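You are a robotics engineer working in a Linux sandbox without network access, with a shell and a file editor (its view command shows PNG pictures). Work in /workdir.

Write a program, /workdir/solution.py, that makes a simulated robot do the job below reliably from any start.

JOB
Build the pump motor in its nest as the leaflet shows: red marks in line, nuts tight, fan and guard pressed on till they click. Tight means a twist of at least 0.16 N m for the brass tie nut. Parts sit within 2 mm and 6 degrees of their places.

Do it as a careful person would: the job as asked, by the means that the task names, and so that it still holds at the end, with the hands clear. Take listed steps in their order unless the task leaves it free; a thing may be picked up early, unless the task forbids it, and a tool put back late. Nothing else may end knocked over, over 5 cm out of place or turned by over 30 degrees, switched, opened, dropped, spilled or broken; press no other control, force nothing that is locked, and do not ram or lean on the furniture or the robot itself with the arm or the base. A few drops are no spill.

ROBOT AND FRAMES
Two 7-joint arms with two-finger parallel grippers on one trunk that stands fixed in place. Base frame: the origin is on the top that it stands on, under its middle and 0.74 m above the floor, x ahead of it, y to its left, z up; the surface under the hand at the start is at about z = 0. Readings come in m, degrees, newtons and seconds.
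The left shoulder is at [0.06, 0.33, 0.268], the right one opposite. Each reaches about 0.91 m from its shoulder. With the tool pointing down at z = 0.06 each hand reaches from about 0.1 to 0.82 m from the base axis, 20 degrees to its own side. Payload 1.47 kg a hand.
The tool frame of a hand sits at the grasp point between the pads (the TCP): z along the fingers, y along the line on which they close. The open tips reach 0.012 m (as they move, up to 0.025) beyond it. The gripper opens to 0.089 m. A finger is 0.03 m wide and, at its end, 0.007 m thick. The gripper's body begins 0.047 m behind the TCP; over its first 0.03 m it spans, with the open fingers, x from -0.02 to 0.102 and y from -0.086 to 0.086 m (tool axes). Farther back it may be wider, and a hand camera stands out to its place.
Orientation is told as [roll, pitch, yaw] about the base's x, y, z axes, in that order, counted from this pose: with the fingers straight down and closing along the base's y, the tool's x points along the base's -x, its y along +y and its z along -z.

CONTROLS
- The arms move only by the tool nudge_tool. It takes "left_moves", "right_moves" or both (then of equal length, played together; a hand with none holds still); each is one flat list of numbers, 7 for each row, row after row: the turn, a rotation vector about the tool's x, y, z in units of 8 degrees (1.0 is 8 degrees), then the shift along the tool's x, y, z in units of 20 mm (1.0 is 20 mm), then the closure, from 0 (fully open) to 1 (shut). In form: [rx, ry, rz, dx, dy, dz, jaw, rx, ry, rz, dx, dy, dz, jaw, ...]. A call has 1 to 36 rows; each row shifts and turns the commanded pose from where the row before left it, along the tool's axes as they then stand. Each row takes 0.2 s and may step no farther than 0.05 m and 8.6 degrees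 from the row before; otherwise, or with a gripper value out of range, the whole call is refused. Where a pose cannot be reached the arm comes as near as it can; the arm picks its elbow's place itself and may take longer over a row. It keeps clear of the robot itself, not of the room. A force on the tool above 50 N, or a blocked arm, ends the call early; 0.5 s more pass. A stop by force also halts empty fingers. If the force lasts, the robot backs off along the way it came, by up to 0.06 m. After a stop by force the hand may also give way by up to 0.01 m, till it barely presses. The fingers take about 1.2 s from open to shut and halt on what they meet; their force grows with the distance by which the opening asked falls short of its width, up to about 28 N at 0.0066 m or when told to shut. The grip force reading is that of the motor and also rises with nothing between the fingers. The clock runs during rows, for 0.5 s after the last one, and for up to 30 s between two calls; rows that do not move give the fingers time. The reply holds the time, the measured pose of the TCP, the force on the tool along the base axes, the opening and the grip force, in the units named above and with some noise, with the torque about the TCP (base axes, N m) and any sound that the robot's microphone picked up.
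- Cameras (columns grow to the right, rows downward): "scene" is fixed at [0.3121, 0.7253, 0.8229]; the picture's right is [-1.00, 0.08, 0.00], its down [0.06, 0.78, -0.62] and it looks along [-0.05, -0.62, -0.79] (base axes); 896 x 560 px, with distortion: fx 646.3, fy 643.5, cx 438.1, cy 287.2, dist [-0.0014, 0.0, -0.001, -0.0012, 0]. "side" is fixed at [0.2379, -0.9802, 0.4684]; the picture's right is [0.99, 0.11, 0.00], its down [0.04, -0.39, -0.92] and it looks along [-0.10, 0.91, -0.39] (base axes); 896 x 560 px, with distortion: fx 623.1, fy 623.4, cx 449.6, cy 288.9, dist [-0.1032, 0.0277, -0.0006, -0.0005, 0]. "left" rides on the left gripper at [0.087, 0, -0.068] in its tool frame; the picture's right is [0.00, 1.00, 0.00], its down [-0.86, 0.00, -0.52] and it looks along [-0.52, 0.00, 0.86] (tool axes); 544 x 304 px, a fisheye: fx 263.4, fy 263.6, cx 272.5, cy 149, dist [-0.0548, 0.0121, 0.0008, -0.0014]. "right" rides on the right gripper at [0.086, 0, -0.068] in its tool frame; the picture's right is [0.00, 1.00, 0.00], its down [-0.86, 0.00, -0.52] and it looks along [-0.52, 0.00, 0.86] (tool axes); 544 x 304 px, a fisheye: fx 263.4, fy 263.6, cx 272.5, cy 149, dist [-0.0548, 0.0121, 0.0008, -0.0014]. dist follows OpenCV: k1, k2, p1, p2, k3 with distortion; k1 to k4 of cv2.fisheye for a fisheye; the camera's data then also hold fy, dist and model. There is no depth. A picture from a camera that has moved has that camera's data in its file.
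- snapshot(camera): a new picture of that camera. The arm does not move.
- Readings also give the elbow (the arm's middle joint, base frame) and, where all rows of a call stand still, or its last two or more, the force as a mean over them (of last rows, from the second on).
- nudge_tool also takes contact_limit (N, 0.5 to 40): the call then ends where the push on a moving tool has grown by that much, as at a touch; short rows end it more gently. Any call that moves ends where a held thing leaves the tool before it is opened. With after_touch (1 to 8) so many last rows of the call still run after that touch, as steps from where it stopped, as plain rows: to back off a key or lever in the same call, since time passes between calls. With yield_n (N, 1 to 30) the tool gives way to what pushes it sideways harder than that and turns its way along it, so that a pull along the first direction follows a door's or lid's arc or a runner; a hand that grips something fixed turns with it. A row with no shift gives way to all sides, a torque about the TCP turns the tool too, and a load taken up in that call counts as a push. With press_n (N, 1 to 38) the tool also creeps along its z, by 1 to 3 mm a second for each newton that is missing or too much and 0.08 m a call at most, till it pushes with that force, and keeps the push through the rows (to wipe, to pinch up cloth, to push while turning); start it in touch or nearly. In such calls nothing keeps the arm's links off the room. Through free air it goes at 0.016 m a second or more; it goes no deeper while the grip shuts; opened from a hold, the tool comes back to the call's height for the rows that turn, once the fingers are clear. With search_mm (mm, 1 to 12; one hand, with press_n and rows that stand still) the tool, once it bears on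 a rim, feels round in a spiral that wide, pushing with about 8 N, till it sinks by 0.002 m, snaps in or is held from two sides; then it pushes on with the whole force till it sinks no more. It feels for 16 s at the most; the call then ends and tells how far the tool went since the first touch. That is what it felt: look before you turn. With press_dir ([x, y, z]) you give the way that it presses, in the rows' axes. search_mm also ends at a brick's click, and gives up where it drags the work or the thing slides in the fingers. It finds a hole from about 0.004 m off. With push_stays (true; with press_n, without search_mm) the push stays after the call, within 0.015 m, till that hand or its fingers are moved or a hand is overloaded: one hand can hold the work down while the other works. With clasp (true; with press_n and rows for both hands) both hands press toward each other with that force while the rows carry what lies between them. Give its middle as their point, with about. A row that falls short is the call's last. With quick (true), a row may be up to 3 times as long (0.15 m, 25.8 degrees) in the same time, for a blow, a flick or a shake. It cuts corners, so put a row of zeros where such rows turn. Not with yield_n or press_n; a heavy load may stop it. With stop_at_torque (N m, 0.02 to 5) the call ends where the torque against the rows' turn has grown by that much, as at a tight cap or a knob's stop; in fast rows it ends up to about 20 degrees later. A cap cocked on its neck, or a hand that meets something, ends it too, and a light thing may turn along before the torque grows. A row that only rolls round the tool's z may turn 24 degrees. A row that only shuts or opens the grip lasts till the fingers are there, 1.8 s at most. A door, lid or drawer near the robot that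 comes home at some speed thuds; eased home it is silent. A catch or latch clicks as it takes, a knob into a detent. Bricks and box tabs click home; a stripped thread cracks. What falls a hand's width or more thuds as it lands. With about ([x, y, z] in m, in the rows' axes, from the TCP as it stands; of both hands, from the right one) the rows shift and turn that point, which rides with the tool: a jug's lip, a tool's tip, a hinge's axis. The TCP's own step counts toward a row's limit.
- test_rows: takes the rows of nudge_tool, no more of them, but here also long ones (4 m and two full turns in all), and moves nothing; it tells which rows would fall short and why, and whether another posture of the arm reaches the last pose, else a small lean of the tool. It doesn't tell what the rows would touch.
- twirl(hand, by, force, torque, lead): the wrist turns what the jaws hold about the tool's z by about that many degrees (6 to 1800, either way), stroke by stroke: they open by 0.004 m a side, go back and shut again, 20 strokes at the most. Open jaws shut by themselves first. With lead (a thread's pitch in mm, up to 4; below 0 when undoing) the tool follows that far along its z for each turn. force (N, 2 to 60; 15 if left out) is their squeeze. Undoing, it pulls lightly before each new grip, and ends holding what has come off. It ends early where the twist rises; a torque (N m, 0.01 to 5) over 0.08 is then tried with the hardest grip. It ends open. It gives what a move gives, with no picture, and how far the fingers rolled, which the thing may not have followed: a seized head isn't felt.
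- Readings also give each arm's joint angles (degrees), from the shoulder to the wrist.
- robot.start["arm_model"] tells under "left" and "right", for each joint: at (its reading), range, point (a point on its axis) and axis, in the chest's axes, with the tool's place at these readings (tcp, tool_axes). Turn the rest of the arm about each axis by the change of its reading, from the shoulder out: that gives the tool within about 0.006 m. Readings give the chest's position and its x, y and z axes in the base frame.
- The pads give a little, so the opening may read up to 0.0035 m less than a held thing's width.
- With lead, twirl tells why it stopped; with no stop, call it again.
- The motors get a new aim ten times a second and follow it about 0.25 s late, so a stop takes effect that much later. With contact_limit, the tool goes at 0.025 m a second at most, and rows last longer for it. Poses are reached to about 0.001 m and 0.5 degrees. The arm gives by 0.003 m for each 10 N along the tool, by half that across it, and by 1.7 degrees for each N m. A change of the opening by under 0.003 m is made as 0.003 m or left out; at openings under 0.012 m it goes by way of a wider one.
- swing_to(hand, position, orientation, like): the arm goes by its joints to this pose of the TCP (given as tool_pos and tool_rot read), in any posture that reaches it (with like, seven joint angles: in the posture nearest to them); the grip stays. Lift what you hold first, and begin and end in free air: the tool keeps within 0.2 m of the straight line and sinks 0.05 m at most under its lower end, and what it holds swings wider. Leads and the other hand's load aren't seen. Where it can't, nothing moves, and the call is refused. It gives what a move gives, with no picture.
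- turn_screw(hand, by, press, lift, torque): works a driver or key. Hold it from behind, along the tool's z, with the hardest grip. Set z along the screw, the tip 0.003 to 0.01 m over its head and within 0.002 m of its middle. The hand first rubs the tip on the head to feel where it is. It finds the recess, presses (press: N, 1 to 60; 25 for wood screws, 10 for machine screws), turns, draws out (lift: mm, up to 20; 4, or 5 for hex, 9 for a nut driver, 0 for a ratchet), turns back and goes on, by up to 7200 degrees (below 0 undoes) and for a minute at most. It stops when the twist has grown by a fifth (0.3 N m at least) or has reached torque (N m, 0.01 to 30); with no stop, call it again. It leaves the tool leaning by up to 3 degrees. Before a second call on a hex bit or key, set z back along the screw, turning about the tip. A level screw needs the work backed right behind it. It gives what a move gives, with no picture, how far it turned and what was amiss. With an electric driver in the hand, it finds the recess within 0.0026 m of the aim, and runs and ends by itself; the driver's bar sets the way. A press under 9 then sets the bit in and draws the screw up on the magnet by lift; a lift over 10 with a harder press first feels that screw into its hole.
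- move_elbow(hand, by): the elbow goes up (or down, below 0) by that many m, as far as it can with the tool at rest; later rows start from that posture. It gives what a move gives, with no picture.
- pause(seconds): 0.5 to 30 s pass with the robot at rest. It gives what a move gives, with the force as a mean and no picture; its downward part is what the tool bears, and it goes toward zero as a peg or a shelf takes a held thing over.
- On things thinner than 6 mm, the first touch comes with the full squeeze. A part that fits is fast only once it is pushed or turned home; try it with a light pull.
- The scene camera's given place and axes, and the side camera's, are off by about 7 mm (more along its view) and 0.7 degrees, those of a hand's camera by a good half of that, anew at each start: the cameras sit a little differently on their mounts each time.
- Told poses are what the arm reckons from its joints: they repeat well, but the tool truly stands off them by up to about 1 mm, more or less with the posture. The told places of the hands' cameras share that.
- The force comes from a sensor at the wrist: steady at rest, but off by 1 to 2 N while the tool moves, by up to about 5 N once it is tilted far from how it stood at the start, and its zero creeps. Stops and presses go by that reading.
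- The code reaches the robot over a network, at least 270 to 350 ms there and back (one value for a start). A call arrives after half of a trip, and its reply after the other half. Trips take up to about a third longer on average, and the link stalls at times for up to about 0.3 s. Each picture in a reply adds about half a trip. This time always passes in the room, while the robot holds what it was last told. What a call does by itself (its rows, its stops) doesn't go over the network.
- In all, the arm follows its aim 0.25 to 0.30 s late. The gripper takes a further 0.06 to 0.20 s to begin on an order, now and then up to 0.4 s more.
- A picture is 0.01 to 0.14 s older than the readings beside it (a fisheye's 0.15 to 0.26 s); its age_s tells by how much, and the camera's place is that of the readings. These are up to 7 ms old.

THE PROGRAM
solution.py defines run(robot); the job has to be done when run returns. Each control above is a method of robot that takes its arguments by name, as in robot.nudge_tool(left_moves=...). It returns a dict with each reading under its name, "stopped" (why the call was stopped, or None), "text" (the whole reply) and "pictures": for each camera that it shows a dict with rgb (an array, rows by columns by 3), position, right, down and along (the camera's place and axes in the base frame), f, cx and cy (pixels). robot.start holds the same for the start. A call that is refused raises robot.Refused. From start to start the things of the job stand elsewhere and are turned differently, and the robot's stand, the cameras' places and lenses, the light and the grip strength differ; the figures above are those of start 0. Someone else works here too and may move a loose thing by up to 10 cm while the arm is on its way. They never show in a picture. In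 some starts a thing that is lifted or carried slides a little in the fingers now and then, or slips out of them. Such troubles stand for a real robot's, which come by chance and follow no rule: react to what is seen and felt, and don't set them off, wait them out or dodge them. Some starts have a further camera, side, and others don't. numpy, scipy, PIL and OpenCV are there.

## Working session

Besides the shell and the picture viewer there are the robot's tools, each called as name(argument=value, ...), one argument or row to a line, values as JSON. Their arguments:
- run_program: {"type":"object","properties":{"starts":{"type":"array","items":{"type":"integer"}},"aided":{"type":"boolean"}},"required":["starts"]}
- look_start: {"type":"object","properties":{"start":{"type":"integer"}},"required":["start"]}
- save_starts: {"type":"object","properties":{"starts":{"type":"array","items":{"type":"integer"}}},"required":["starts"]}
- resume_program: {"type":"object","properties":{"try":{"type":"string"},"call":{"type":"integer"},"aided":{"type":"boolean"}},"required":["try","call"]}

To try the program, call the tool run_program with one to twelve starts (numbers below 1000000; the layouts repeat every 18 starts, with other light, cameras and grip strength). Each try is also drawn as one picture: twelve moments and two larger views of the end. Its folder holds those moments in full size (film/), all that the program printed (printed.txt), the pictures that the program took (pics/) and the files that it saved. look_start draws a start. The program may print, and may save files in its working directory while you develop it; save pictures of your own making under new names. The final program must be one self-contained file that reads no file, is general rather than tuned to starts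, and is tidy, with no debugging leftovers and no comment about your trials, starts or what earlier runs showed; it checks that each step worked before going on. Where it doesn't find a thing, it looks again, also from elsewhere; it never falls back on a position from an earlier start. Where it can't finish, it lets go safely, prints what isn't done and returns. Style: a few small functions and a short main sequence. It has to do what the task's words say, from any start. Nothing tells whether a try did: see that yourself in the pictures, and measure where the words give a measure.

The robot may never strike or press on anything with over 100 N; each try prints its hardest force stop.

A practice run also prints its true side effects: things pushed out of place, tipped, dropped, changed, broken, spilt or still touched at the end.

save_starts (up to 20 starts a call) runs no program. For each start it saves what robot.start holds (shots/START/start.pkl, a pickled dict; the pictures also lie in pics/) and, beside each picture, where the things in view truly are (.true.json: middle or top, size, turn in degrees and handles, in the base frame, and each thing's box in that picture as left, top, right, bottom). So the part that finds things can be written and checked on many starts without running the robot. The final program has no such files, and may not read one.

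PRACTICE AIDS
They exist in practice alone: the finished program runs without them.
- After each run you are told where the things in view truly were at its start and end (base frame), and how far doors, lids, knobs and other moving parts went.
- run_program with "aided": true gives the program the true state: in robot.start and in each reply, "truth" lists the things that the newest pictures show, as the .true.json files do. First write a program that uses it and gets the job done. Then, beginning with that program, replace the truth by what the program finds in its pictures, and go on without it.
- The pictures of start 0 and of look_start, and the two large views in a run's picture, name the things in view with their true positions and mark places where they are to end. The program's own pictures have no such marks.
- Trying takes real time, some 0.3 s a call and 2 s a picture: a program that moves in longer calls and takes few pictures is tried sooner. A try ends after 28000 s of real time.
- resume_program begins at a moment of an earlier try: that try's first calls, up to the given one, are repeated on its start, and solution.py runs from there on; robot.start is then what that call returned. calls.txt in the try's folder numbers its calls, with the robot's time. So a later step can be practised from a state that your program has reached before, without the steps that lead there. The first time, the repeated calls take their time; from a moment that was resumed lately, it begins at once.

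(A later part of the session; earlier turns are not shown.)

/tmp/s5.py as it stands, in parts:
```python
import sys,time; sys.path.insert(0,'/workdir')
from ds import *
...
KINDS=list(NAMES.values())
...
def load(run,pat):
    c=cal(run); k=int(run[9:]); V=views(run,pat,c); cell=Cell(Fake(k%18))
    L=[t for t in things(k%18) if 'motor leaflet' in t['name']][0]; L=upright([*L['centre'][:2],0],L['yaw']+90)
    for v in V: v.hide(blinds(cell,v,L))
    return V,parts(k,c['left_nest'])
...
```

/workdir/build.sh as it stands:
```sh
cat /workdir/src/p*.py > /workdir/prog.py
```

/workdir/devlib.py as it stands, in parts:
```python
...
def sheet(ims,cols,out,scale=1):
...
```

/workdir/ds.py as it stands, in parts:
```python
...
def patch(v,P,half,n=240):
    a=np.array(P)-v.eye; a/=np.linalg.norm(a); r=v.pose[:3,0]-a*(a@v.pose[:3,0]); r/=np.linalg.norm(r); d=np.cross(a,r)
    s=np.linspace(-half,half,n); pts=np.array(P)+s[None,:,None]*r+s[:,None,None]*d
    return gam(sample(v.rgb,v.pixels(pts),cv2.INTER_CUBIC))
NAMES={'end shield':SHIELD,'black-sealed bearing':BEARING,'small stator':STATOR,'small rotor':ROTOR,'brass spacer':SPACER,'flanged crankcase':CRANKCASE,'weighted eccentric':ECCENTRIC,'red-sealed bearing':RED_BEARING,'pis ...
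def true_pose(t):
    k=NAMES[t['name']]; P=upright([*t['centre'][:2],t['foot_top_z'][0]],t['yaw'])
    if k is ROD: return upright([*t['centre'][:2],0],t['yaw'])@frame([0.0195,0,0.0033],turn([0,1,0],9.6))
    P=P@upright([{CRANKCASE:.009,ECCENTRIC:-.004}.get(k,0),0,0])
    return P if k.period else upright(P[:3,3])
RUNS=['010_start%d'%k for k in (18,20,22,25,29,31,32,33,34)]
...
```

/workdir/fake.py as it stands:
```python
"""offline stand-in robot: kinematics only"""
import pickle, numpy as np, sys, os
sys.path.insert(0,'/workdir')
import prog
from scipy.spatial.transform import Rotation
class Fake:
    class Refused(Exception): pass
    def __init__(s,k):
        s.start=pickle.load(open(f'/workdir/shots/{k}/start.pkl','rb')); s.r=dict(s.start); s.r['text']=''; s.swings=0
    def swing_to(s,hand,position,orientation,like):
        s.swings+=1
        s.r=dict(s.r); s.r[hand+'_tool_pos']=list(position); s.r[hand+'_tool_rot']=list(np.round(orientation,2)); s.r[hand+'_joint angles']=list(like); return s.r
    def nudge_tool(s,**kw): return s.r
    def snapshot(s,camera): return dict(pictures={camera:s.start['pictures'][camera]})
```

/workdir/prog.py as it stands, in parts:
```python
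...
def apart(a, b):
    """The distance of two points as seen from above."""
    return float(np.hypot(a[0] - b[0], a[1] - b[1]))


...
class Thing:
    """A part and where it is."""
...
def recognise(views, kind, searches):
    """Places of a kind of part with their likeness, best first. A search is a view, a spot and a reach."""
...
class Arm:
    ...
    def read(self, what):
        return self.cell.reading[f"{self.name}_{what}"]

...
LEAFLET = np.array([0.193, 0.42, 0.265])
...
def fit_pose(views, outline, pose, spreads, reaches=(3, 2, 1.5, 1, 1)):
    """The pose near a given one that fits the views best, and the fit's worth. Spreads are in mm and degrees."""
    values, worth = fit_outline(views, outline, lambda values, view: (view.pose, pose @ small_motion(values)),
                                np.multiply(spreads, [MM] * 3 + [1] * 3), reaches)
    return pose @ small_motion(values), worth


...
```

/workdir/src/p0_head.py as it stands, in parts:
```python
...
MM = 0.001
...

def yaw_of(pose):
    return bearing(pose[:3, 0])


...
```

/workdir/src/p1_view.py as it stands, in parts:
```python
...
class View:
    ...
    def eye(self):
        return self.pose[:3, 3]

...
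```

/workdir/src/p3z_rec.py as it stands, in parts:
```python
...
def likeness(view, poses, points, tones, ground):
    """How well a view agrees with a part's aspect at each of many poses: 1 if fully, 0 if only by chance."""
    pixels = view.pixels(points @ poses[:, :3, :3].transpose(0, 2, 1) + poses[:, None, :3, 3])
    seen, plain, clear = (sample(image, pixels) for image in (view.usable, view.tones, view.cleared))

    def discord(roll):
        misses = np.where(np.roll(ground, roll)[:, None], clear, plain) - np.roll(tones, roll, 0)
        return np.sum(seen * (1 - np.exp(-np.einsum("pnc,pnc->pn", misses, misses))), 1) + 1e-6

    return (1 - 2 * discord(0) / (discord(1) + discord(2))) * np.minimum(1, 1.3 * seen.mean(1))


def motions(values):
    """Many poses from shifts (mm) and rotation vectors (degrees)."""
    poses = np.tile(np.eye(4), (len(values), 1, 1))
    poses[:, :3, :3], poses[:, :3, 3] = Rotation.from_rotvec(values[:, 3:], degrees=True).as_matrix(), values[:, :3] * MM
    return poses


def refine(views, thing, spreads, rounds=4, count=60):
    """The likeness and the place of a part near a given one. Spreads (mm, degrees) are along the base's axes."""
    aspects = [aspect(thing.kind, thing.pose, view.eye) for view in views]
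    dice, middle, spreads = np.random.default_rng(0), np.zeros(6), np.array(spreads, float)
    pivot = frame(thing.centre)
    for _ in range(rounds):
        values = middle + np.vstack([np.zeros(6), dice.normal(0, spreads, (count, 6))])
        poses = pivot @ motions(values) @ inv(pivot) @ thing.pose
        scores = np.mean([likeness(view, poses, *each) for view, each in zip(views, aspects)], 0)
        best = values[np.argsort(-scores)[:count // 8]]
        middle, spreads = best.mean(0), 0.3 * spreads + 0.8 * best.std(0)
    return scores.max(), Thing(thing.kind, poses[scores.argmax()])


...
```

```bash
cd /workdir; cat > /tmp/s8.py <<'E'
import sys,time; sys.path.insert(0,'/workdir'); sys.path.insert(0,'/tmp')
from s5 import *
def one(run):
    V,T=load(run,'top_*'); t0=time.time(); out=[]; R={}; ims=[]
    for v in V:
        for k in KINDS:
            for s,th in recognise([v],k,[(v,v.eye,0.1)])[:3]:
                if s<0.25: continue
                P,w=fit_pose([v],k.outline,th.pose,(2,2,0.4,0.05,0.05,3 if k.period else 0.01))
                out.append((int(s*100),int(w*100),Thing(k,P),v))
    Ps=[true_pose(u) for u in T]; key=lambda o:o[0]*o[1]
    for t,P in zip(T,Ps):
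        k=NAMES[t['name']]
        mine=max([o for o in out if o[2].kind is k and apart(o[2].position,P[:3,3])<0.013],key=key,default=(0,0))
        R.setdefault(k.name,[]).append(f'{mine[0]}*{mine[1]}')
    for k in KINDS:
        false=max([o for o in out if o[2].kind is k and min([apart(o[2].position,Q[:3,3]) for Q,t in zip(Ps,T) if NAMES[t['name']] is k]+[1])>0.015],key=key,default=None)
        im=np.zeros((130,130,3),np.uint8)
        if false: im=patch(false[3],false[2].centre,k.radius*1.5,130); cv2.putText(im,f'{false[0]}*{false[1]}',(0,15),0,0.6,(255,255,0),2)
        ims.append(im)
    return R,round(time.time()-t0),ims
res=Pool(2).map(one,RUNS); print([r[1] for r in res])
for k in KINDS: print(k.name[:8].ljust(8),' '.join(','.join(r.get(k.name,['-'])).ljust(11) for r,_,_ in res))
sheet([im for r in res for im in r[2]],13,'v/a.png')
E
export OMP_NUM_THREADS=1 OPENBLAS_NUM_THREADS=1; python /tmp/s8.py 2>&1 | cut -c1-250
```

```text
[50, 48, 51, 45, 46, 41, 49, 45, 41]
end shie 51*68       65*73       56*68       48*61       70*75       49*68       42*68       49*66       49*59      
black-se 90*85,91*85 90*86,87*79 86*86,87*86 91*87,90*84 86*89,92*88 88*86,86*86 84*82,78*88 90*87,84*84 89*76,89*79
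stator   50*88       51*91       47*80       51*82       48*86       52*83       44*85       50*86       38*31      
rotor    75*84       54*32       76*79       73*81       75*74       72*69       70*90       73*83       50*45      
brass sp 82*83       80*83       85*86       86*74       86*87       86*84       86*82       80*81       61*89      
crankcas 0*0         62*69       66*77       64*65       64*69       68*64       67*71       53*74       66*65      
eccentri 68*85       80*86       52*14       30*8        71*64       83*76       83*81       70*81       39*22      
red-seal 90*85       55*90       87*86       90*79       88*84       84*57       90*84       88*83       87*55      
piston r 54*89       56*62       64*63       55*52       59*88       64*53       64*83       60*69       65*37      
blue col 83*84       86*86       80*86       78*90       86*86       81*90       89*90       84*91       83*87      
brass ti 63*86,89*91 90*87,92*89 89*86,85*89 87*86,90*85 87*93,88*91 87*86,91*89 89*89,88*92 89*87,88*90 45*25,90*83
fan      67*87       71*93       69*87       74*88       74*91       73*88       75*91       77*90       77*76      
guard    64*57       67*66       61*61       65*58       64*62       63*64       59*65       52*61       57*55      
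```

View /workdir/v/a.png

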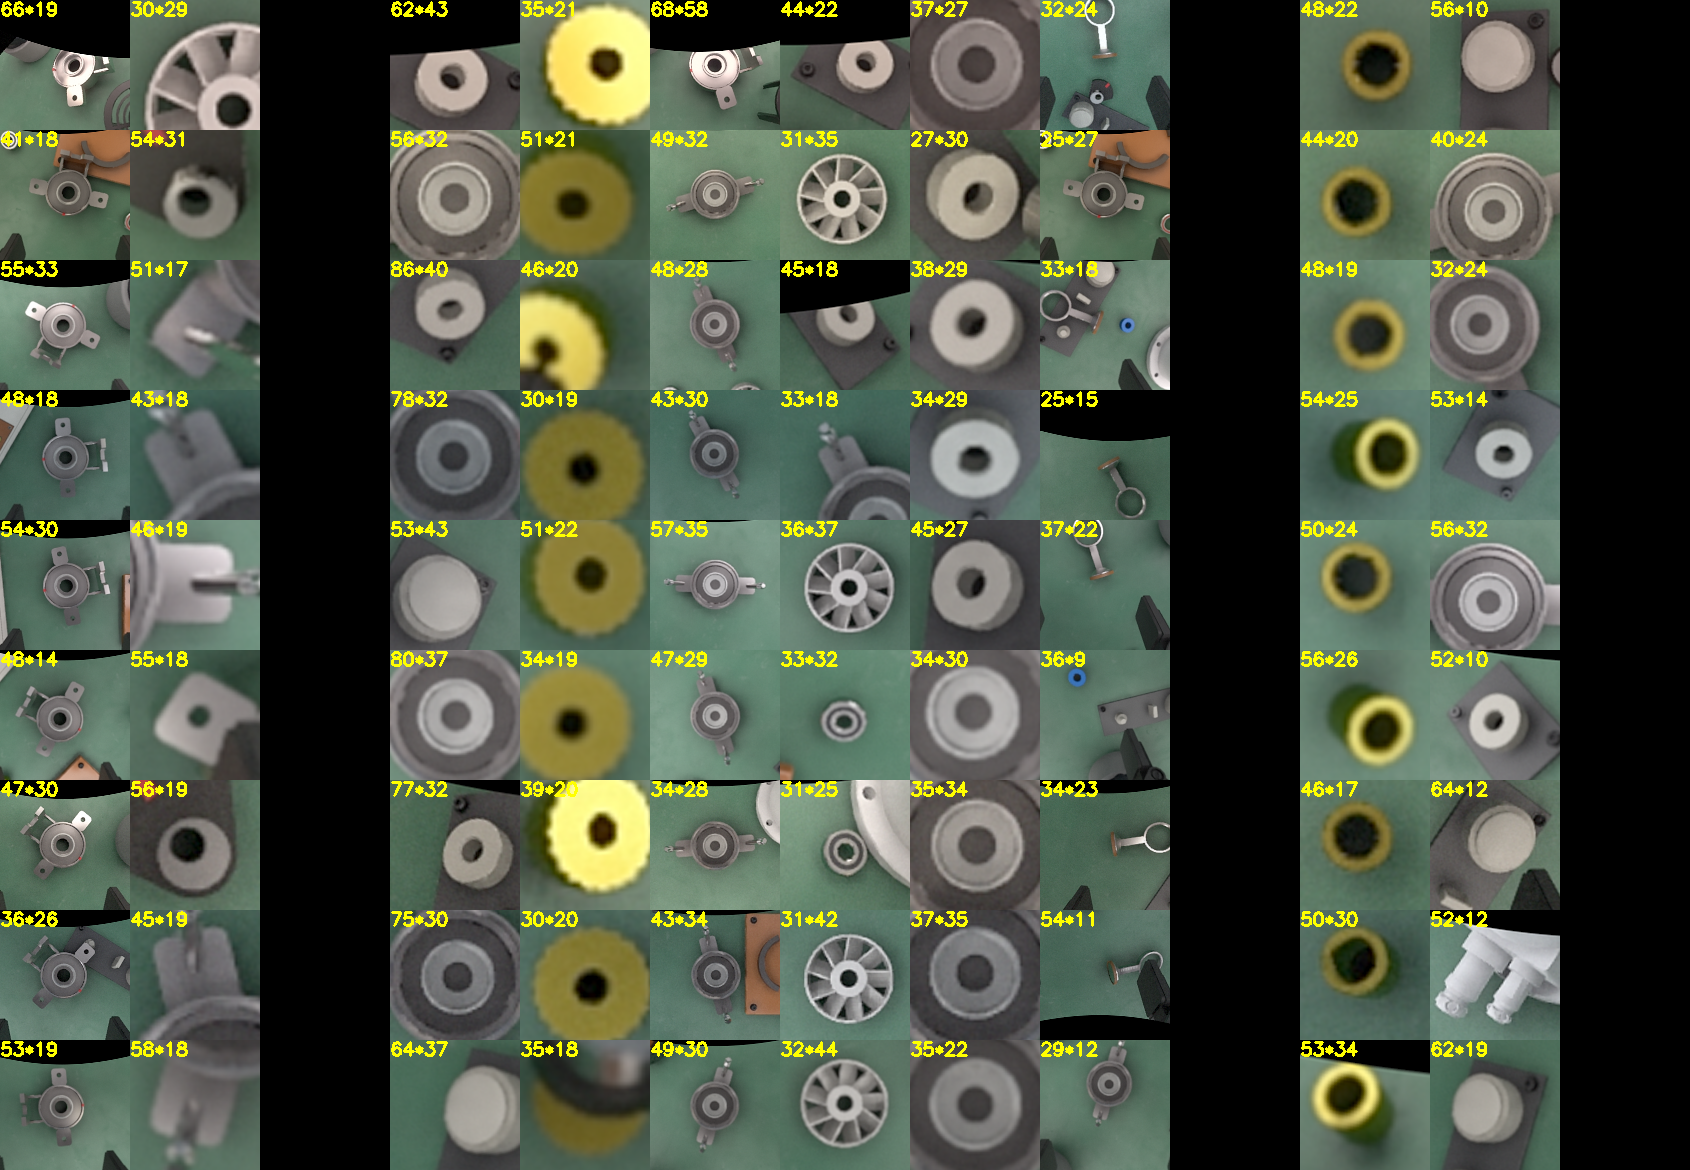

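save_starts(
  starts=[36,37,38,39,40,41,42,43,44,45,46,47,48,49,50,51,52,53],
)

```text
shots/36: start.pkl, pics/000_scene.true.json, pics/000_right.true.json, pics/000_left.true.json, pics/000_side.true.json
shots/37: start.pkl, pics/000_scene.true.json, pics/000_right.true.json, pics/000_left.true.json, pics/000_side.true.json
shots/38: start.pkl, pics/000_scene.true.json, pics/000_right.true.json, pics/000_left.true.json, pics/000_side.true.json
shots/39: start.pkl, pics/000_scene.true.json, pics/000_right.true.json, pics/000_left.true.json, pics/000_side.true.json
shots/40: start.pkl, pics/000_scene.true.json, pics/000_right.true.json, pics/000_left.true.json, pics/000_side.true.json
shots/41: start.pkl, pics/000_scene.true.json, pics/000_right.true.json, pics/000_left.true.json, pics/000_side.true.json
shots/42: start.pkl, pics/000_scene.true.json, pics/000_right.true.json, pics/000_left.true.json, pics/000_side.true.json
shots/43: start.pkl, pics/000_scene.true.json, pics/000_right.true.json, pics/000_left.true.json, pics/000_side.true.json
shots/44: start.pkl, pics/000_scene.true.json, pics/000_right.true.json, pics/000_left.true.json, pics/000_side.true.json
shots/45: start.pkl, pics/000_scene.true.json, pics/000_right.true.json, pics/000_left.true.json, pics/000_side.true.json
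shots/46: start.pkl, pics/000_scene.true.json, pics/000_right.true.json, pics/000_left.true.json, pics/000_side.true.json
shots/47: start.pkl, pics/000_scene.true.json, pics/000_right.true.json, pics/000_left.true.json, pics/000_side.true.json
shots/48: start.pkl, pics/000_scene.true.json, pics/000_right.true.json, pics/000_left.true.json, pics/000_side.true.json
shots/49: start.pkl, pics/000_scene.true.json, pics/000_right.true.json, pics/000_left.true.json, pics/000_side.true.json
shots/50: start.pkl, pics/000_scene.true.json, pics/000_right.true.json, pics/000_left.true.json, pics/000_side.true.json
shots/51: start.pkl, pics/000_scene.true.json, pics/000_right.true.json, pics/000_left.true.json, pics/000_side.true.json
shots/52: start.pkl, pics/000_scene.true.json, pics/000_right.true.json, pics/000_left.true.json, pics/000_side.true.json
shots/53: start.pkl, pics/000_scene.true.json, pics/000_right.true.json, pics/000_left.true.json, pics/000_side.true.json
```

```bash
cd /workdir; python - <<'E'
s=open('src/p1_view.py').read()
s+='''

def fit_leaflet(views, nest):
    """The pose behind the nest at which the foot of the leaflet's face stands out best from the bench, and its score."""
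    deep, wide, high = LEAFLET
    aside, up = (each.ravel() for each in np.meshgrid(np.linspace(-0.245, 0.245, 22), (-0.09, -0.03, 0.03, 0.1, 0.2)))
    points = np.column_stack([(up - 1) * deep / 2 + np.minimum(up, 0) * deep, aside, np.maximum(up, 0) * high])
    inside, dice = (up > 0) & (np.abs(aside) < wide / 2), np.random.default_rng(0)
    middle, spreads = np.array([320, 0, 0, 0, 0, 0.0]), np.array([25, 55, 0, 0, 0, 10.0])
    for _ in range(8):
        values = dice.normal(middle, spreads, (400, 6))
        poses, scores = nest @ motions(values), 0
        for view in views:
            bare, seen = view.bare(carry_many(poses, points))
            shares = [np.sum((seen * (bare - 0.5))[:, zone], 1) / zone.sum() for zone in (inside, ~inside)]
            scores = scores + np.maximum(shares[1] - shares[0], 0) ** 2
        best = values[np.argsort(-scores)[:30]]
        middle, spreads = best.mean(0), 0.3 * spreads + 0.8 * best.std(0)
    return scores.max(), poses[scores.argmax()]
'''
open('src/p1_view.py','w').write(s)
s=open('src/p0_head.py').read()
s=s.replace('''def yaw_of''','''def carry_many(poses, points):
    return points @ poses[:, :3, :3].transpose(0, 2, 1) + poses[:, None, :3, 3]


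def motions(values):
    """Many poses from shifts (mm) and rotation vectors (degrees)."""
    poses = np.tile(np.eye(4), (len(values), 1, 1))
    poses[:, :3, :3], poses[:, :3, 3] = Rotation.from_rotvec(values[:, 3:], degrees=True).as_matrix(), values[:, :3] * MM
    return poses


def yaw_of''')
open('src/p0_head.py','w').write(s)
s=open('src/p3z_rec.py').read()
s=s[:s.index('def motions')]+s[s.index('def refine'):]
s=s.replace("points @ poses[:, :3, :3].transpose(0, 2, 1) + poses[:, None, :3, 3]","carry_many(poses, points)")
open('src/p3z_rec.py','w').write(s)
E
sh build.sh
```

```text
(no output)
```

```bash
cd /workdir && ls && wc -l src/*.py && cat build.sh
```

```text
__pycache__
build.sh
dev.py
devfit.py
devlib.py
ds.py
fake.py
lay.py
lg.sh
mkcal.py
nests.pkl
pics
prog.py
runs
shots
show.py
solution.py
src
src_old
start0
t_avg.py
t_cal.py
t_dims.py
t_lay.py
t_nest.py
t_rod.py
t_set.py
t_show.py
t_show2.py
t_sz.py
t_top.py
v
xl.py
   85 src/p0_head.py
  153 src/p1_view.py
  118 src/p2_fit.py
  176 src/p3_parts.py
  120 src/p3z_rec.py
  176 src/p4_arm.py
  183 src/p5_cell.py
   41 src/p6_see.py
  103 src/p7_skills.py
 1155 total
cat /workdir/src/p*.py > /workdir/prog.py
```

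```bash
cd /workdir && cat src/p0_head.py src/p1_view.py
```

```text
"""Builds the pump motor in its nest, part by part, as the leaflet shows."""
import functools
import itertools
from dataclasses import dataclass, field

import cv2
import numpy as np
from numpy.linalg import inv, norm
from scipy import ndimage
from scipy.spatial.transform import Rotation

MM = 0.001
UP = np.array([0.0, 0.0, 1.0])


class Trouble(Exception):
    """A step that could not be done."""


# ---------------------------------------------------------------- geometry

def turn(axis, degrees):
    """The rotation by so many degrees about a unit axis."""
    return cv2.Rodrigues(np.radians(degrees) * np.asarray(axis, float))[0]


def wrap(degrees, period=360.0):
    return (degrees + period / 2) % period - period / 2


def direction(degrees):
    return np.array([np.cos(np.radians(degrees)), np.sin(np.radians(degrees)), 0.0])


def bearing(vector):
    return float(np.degrees(np.arctan2(vector[1], vector[0])))


def apart(a, b):
    """The distance of two points as seen from above."""
    return float(np.hypot(a[0] - b[0], a[1] - b[1]))


def frame(position=(0, 0, 0), axes=np.eye(3)):
    pose = np.eye(4)
    pose[:3, :3], pose[:3, 3] = axes, position
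    return pose


def upright(position, yaw=0.0):
    return frame(position, turn(UP, yaw))


def shifted(pose, shift):
    return frame(pose[:3, 3] + shift, pose[:3, :3])


def carry(pose, points):
    """Points of a frame, told in the frame that the pose is given in."""
    return np.asarray(points, float) @ pose[:3, :3].T + pose[:3, 3]


def carry_many(poses, points):
    return points @ poses[:, :3, :3].transpose(0, 2, 1) + poses[:, None, :3, 3]


def motions(values):
    """Many poses from shifts (mm) and rotation vectors (degrees)."""
    poses = np.tile(np.eye(4), (len(values), 1, 1))
    poses[:, :3, :3], poses[:, :3, 3] = Rotation.from_rotvec(values[:, 3:], degrees=True).as_matrix(), values[:, :3] * MM
    return poses


def yaw_of(pose):
    return bearing(pose[:3, 0])


def tilt_of(pose):
    return float(np.degrees(np.arccos(np.clip(pose[2, 2], -1, 1))))


def tool_pose(position, heading, pitch=0.0):
    """Fingers down, the camera toward the heading, the fingers pitched toward the camera."""
    return frame(position, turn(UP, heading) @ turn([0, 1, 0], -pitch) @ np.diag([1.0, -1.0, -1.0]))


# ---------------------------------------------------------------- pictures

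METAL, BLACK, BRASS, COPPER, RED, BLUE, SHADOW, SHADE, BENCH = range(9)
PALETTE = np.array([(92, 89, 87), (34, 34, 34), (100, 86, 27), (95, 50, 25), (125, 42, 45),
                    (28, 79, 153), (14, 19, 14), (37, 53, 43), (50, 75, 60)], np.float32)


def tone(rgb):
    """Redness, blueness and brightness, counted from the bench's in steps that tell parts apart."""
    red, green, blue = np.moveaxis(np.log((rgb + 6) / (PALETTE[BENCH] + 6)), -1, 0)
    tones = np.stack([(red - green) / 0.4, (blue - green) / 0.45, green / 1.2], -1)
    return np.clip(tones, [-1.5, -2, -1], [2.7, 2, 0.2]).astype(np.float32)


def cleared(tones):
    plate = np.clip(2 - norm((tones - [0.97, 0.45, -0.5]) / [0.4, 0.4, 0.3], axis=-1), 0, 1)
    nest = np.clip(2 - norm((tones - [2.1, -0.45, 0]) / [0.6, 0.35, 0.6], axis=-1), 0, 1)
    return (tones * (1 - 0.85 * np.maximum(plate, nest)[..., None])).astype(np.float32)


def told_place(picture):
    axes = np.array([picture["right"], picture["down"], picture["along"]], float).T
    return frame(picture["position"], Rotation.from_matrix(axes).as_matrix())


class View:
    """A picture with its lens and place, and the arm that took it."""

    def __init__(self, picture, arm=None):
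        self.picture, self.arm = picture, arm
        self.rgb = np.asarray(picture["rgb"], np.float32)
        self.pose = arm.pose @ arm.mount if arm else told_place(picture)
        self.usable = np.zeros(self.rgb.shape[:2], np.float32)
        self.usable[2:-2, 2:-2] = 1
        smooth = cv2.GaussianBlur(self.rgb, (0, 0), 0.6)
        self.slopes = [cv2.Scharr(smooth, -1, *order) / 32 for order in ((1, 0), (0, 1))]
        if arm:
            self.tool = arm.pose
            rows, columns = np.indices(self.usable.shape)
            self.usable[np.hypot(columns - picture["cx"], rows - picture["cy"]) > picture["f"]] = 0
            for corners in finger_boxes(arm.gap):
                outline = cv2.convexHull(self.pixels(carry(self.tool, corners)).astype(np.int32))
                cv2.fillConvexPoly(self.usable, outline, 0)
                cv2.polylines(self.usable, [outline], True, 0, 5)

    @property
    def eye(self):
        return self.pose[:3, 3]

    def tones(self):
        """The picture's tones, balanced by the bench in it."""
        rgb = cv2.GaussianBlur(self.rgb, (0, 0), 0.5)
        greenish = (norm(tone(rgb)[..., :2], axis=-1) < 0.55) & (rgb[..., 1] > 35) & (self.usable > 0)
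        return tone(rgb * (PALETTE[BENCH] * 1.12 / np.median(rgb[greenish], 0) if greenish.sum() > 500 else 1))

    def cleared(self):
        """The tones with the nest and the dark fixture plates taken for bench."""
        return cleared(self.tones)

    def hide(self, balls):
        """Leaves out what lies behind these balls."""
        for (*middle, radius), distance in zip(balls, norm(balls[:, :3] - self.eye, axis=1)):
            if (middle - self.eye) @ self.pose[:3, 2] > 0.2 * distance:
                pixel = self.pixels(np.array(middle)).astype(int)
                cv2.circle(self.usable, pixel, int(self.picture["f"] * np.arcsin(min(radius / distance, 0.9))), 0, -1)

    def bare(self, points):
        """Whether the bench's green shows at these points, and whether they are in the picture at all."""
        pixels = self.pixels(points)
        return norm(sample(self.tones, pixels)[..., :2], axis=-1) < 0.5, sample(self.usable, pixels) > 0.99

    def pixels(self, points, pose=None):
        pose = self.pose if pose is None else pose
        x, y, z = np.moveaxis((points - pose[:3, 3]) @ pose[:3, :3], -1, 0)
        lens, k = self.picture, self.picture["dist"]
        off = np.hypot(x, y) + 1e-12
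        angle = np.arctan2(off, z)
        if lens["model"] == "fisheye":
            t = np.minimum(angle, 1.5)
            scale = t * np.polyval([*k[3::-1], 1], t * t) / off
            x, y = x * scale, y * scale
        else:
            scale = np.tan(np.minimum(angle, 0.85)) / off
            x, y = x * scale, y * scale
            r2 = x * x + y * y
            gain = 1 + r2 * (k[0] + r2 * (k[1] + r2 * k[4]))
            x, y = (x * gain + 2 * k[2] * x * y + k[3] * (r2 + 2 * x * x),
                    y * gain + 2 * k[3] * x * y + k[2] * (r2 + 2 * y * y))
        return np.stack([lens["f"] * x + lens["cx"], lens["fy"] * y + lens["cy"]], -1)


def sample(image, pixels, how=cv2.INTER_LINEAR):
    """The image's values at pixel places of any shape; zero outside it."""
    flat = pixels.reshape(-1, 2).astype(np.float32)
    padded = np.concatenate([flat, np.zeros((-len(flat) % 256, 2), np.float32)]).reshape(-1, 256, 2)
    values = cv2.remap(image, padded, None, how).reshape(-1, *image.shape[2:])
    return values[:len(flat)].reshape(*pixels.shape[:-1], *image.shape[2:])


def grid(middle, half, step):
    """Points of a level square, indexed by x and then y."""
    steps = np.arange(-round(half / step), round(half / step) + 1) * step
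    x, y = np.meshgrid(steps, steps, indexing="ij")
    return np.asarray(middle) + np.stack([x, y, 0 * x], -1)


def redness(rgb):
    """Above zero on the orange nest, below it on the green bench."""
    return (rgb[..., 0] - rgb[..., 1]) / (rgb[..., 0] + rgb[..., 1] + 20)


def spot_nest(views):
    """The nest's rough pose, with x toward the wall, or None."""
    step = 5 * MM
    points = grid([0.3, 0, 8 * MM], 0.55, step)
    layers = []
    for view in views:
        pixels = view.pixels(points)
        layers.append(np.clip(sample(redness(view.rgb) * view.usable, pixels) / 0.1, -1, 1))
    best = (0.0, None)
    for yaw in range(-88, 90, 4):
        x, y, _ = np.moveaxis(np.abs(grid([0, 0, 0], 0.11, step) @ turn(UP, yaw)), -1, 0)
        beyond = np.maximum(x - 65 * MM, y - 52 * MM)
        inside, around = (beyond < 0) & (np.hypot(x, y) > 40 * MM), (beyond > 0) & (beyond < 18 * MM)
        kernel = (inside / inside.sum() - around / around.sum()).astype(np.float32) / 2
        score = sum(np.maximum(cv2.filter2D(layer, -1, kernel), 0) ** 3 for layer in layers)
        peak = np.unravel_index(score.argmax(), score.shape)
        if score[peak] > best[0]:
            best = (score[peak], upright(points[peak] * [1, 1, 0], yaw))
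    return best



def fit_leaflet(views, nest):
    """The pose behind the nest at which the foot of the leaflet's face stands out best from the bench, and its score."""
    deep, wide, high = LEAFLET
    aside, up = (each.ravel() for each in np.meshgrid(np.linspace(-0.245, 0.245, 22), (-0.09, -0.03, 0.03, 0.1, 0.2)))
    points = np.column_stack([(up - 1) * deep / 2 + np.minimum(up, 0) * deep, aside, np.maximum(up, 0) * high])
    inside, dice = (up > 0) & (np.abs(aside) < wide / 2), np.random.default_rng(0)
    middle, spreads = np.array([320, 0, 0, 0, 0, 0.0]), np.array([25, 55, 0, 0, 0, 10.0])
    for _ in range(8):
        values = dice.normal(middle, spreads, (400, 6))
        poses, scores = nest @ motions(values), 0
        for view in views:
            bare, seen = view.bare(carry_many(poses, points))
            shares = [np.sum((seen * (bare - 0.5))[:, zone], 1) / zone.sum() for zone in (inside, ~inside)]
            scores = scores + np.maximum(shares[1] - shares[0], 0) ** 2
        best = values[np.argsort(-scores)[:30]]
        middle, spreads = best.mean(0), 0.3 * spreads + 0.8 * best.std(0)
    return scores.max(), poses[scores.argmax()]
```

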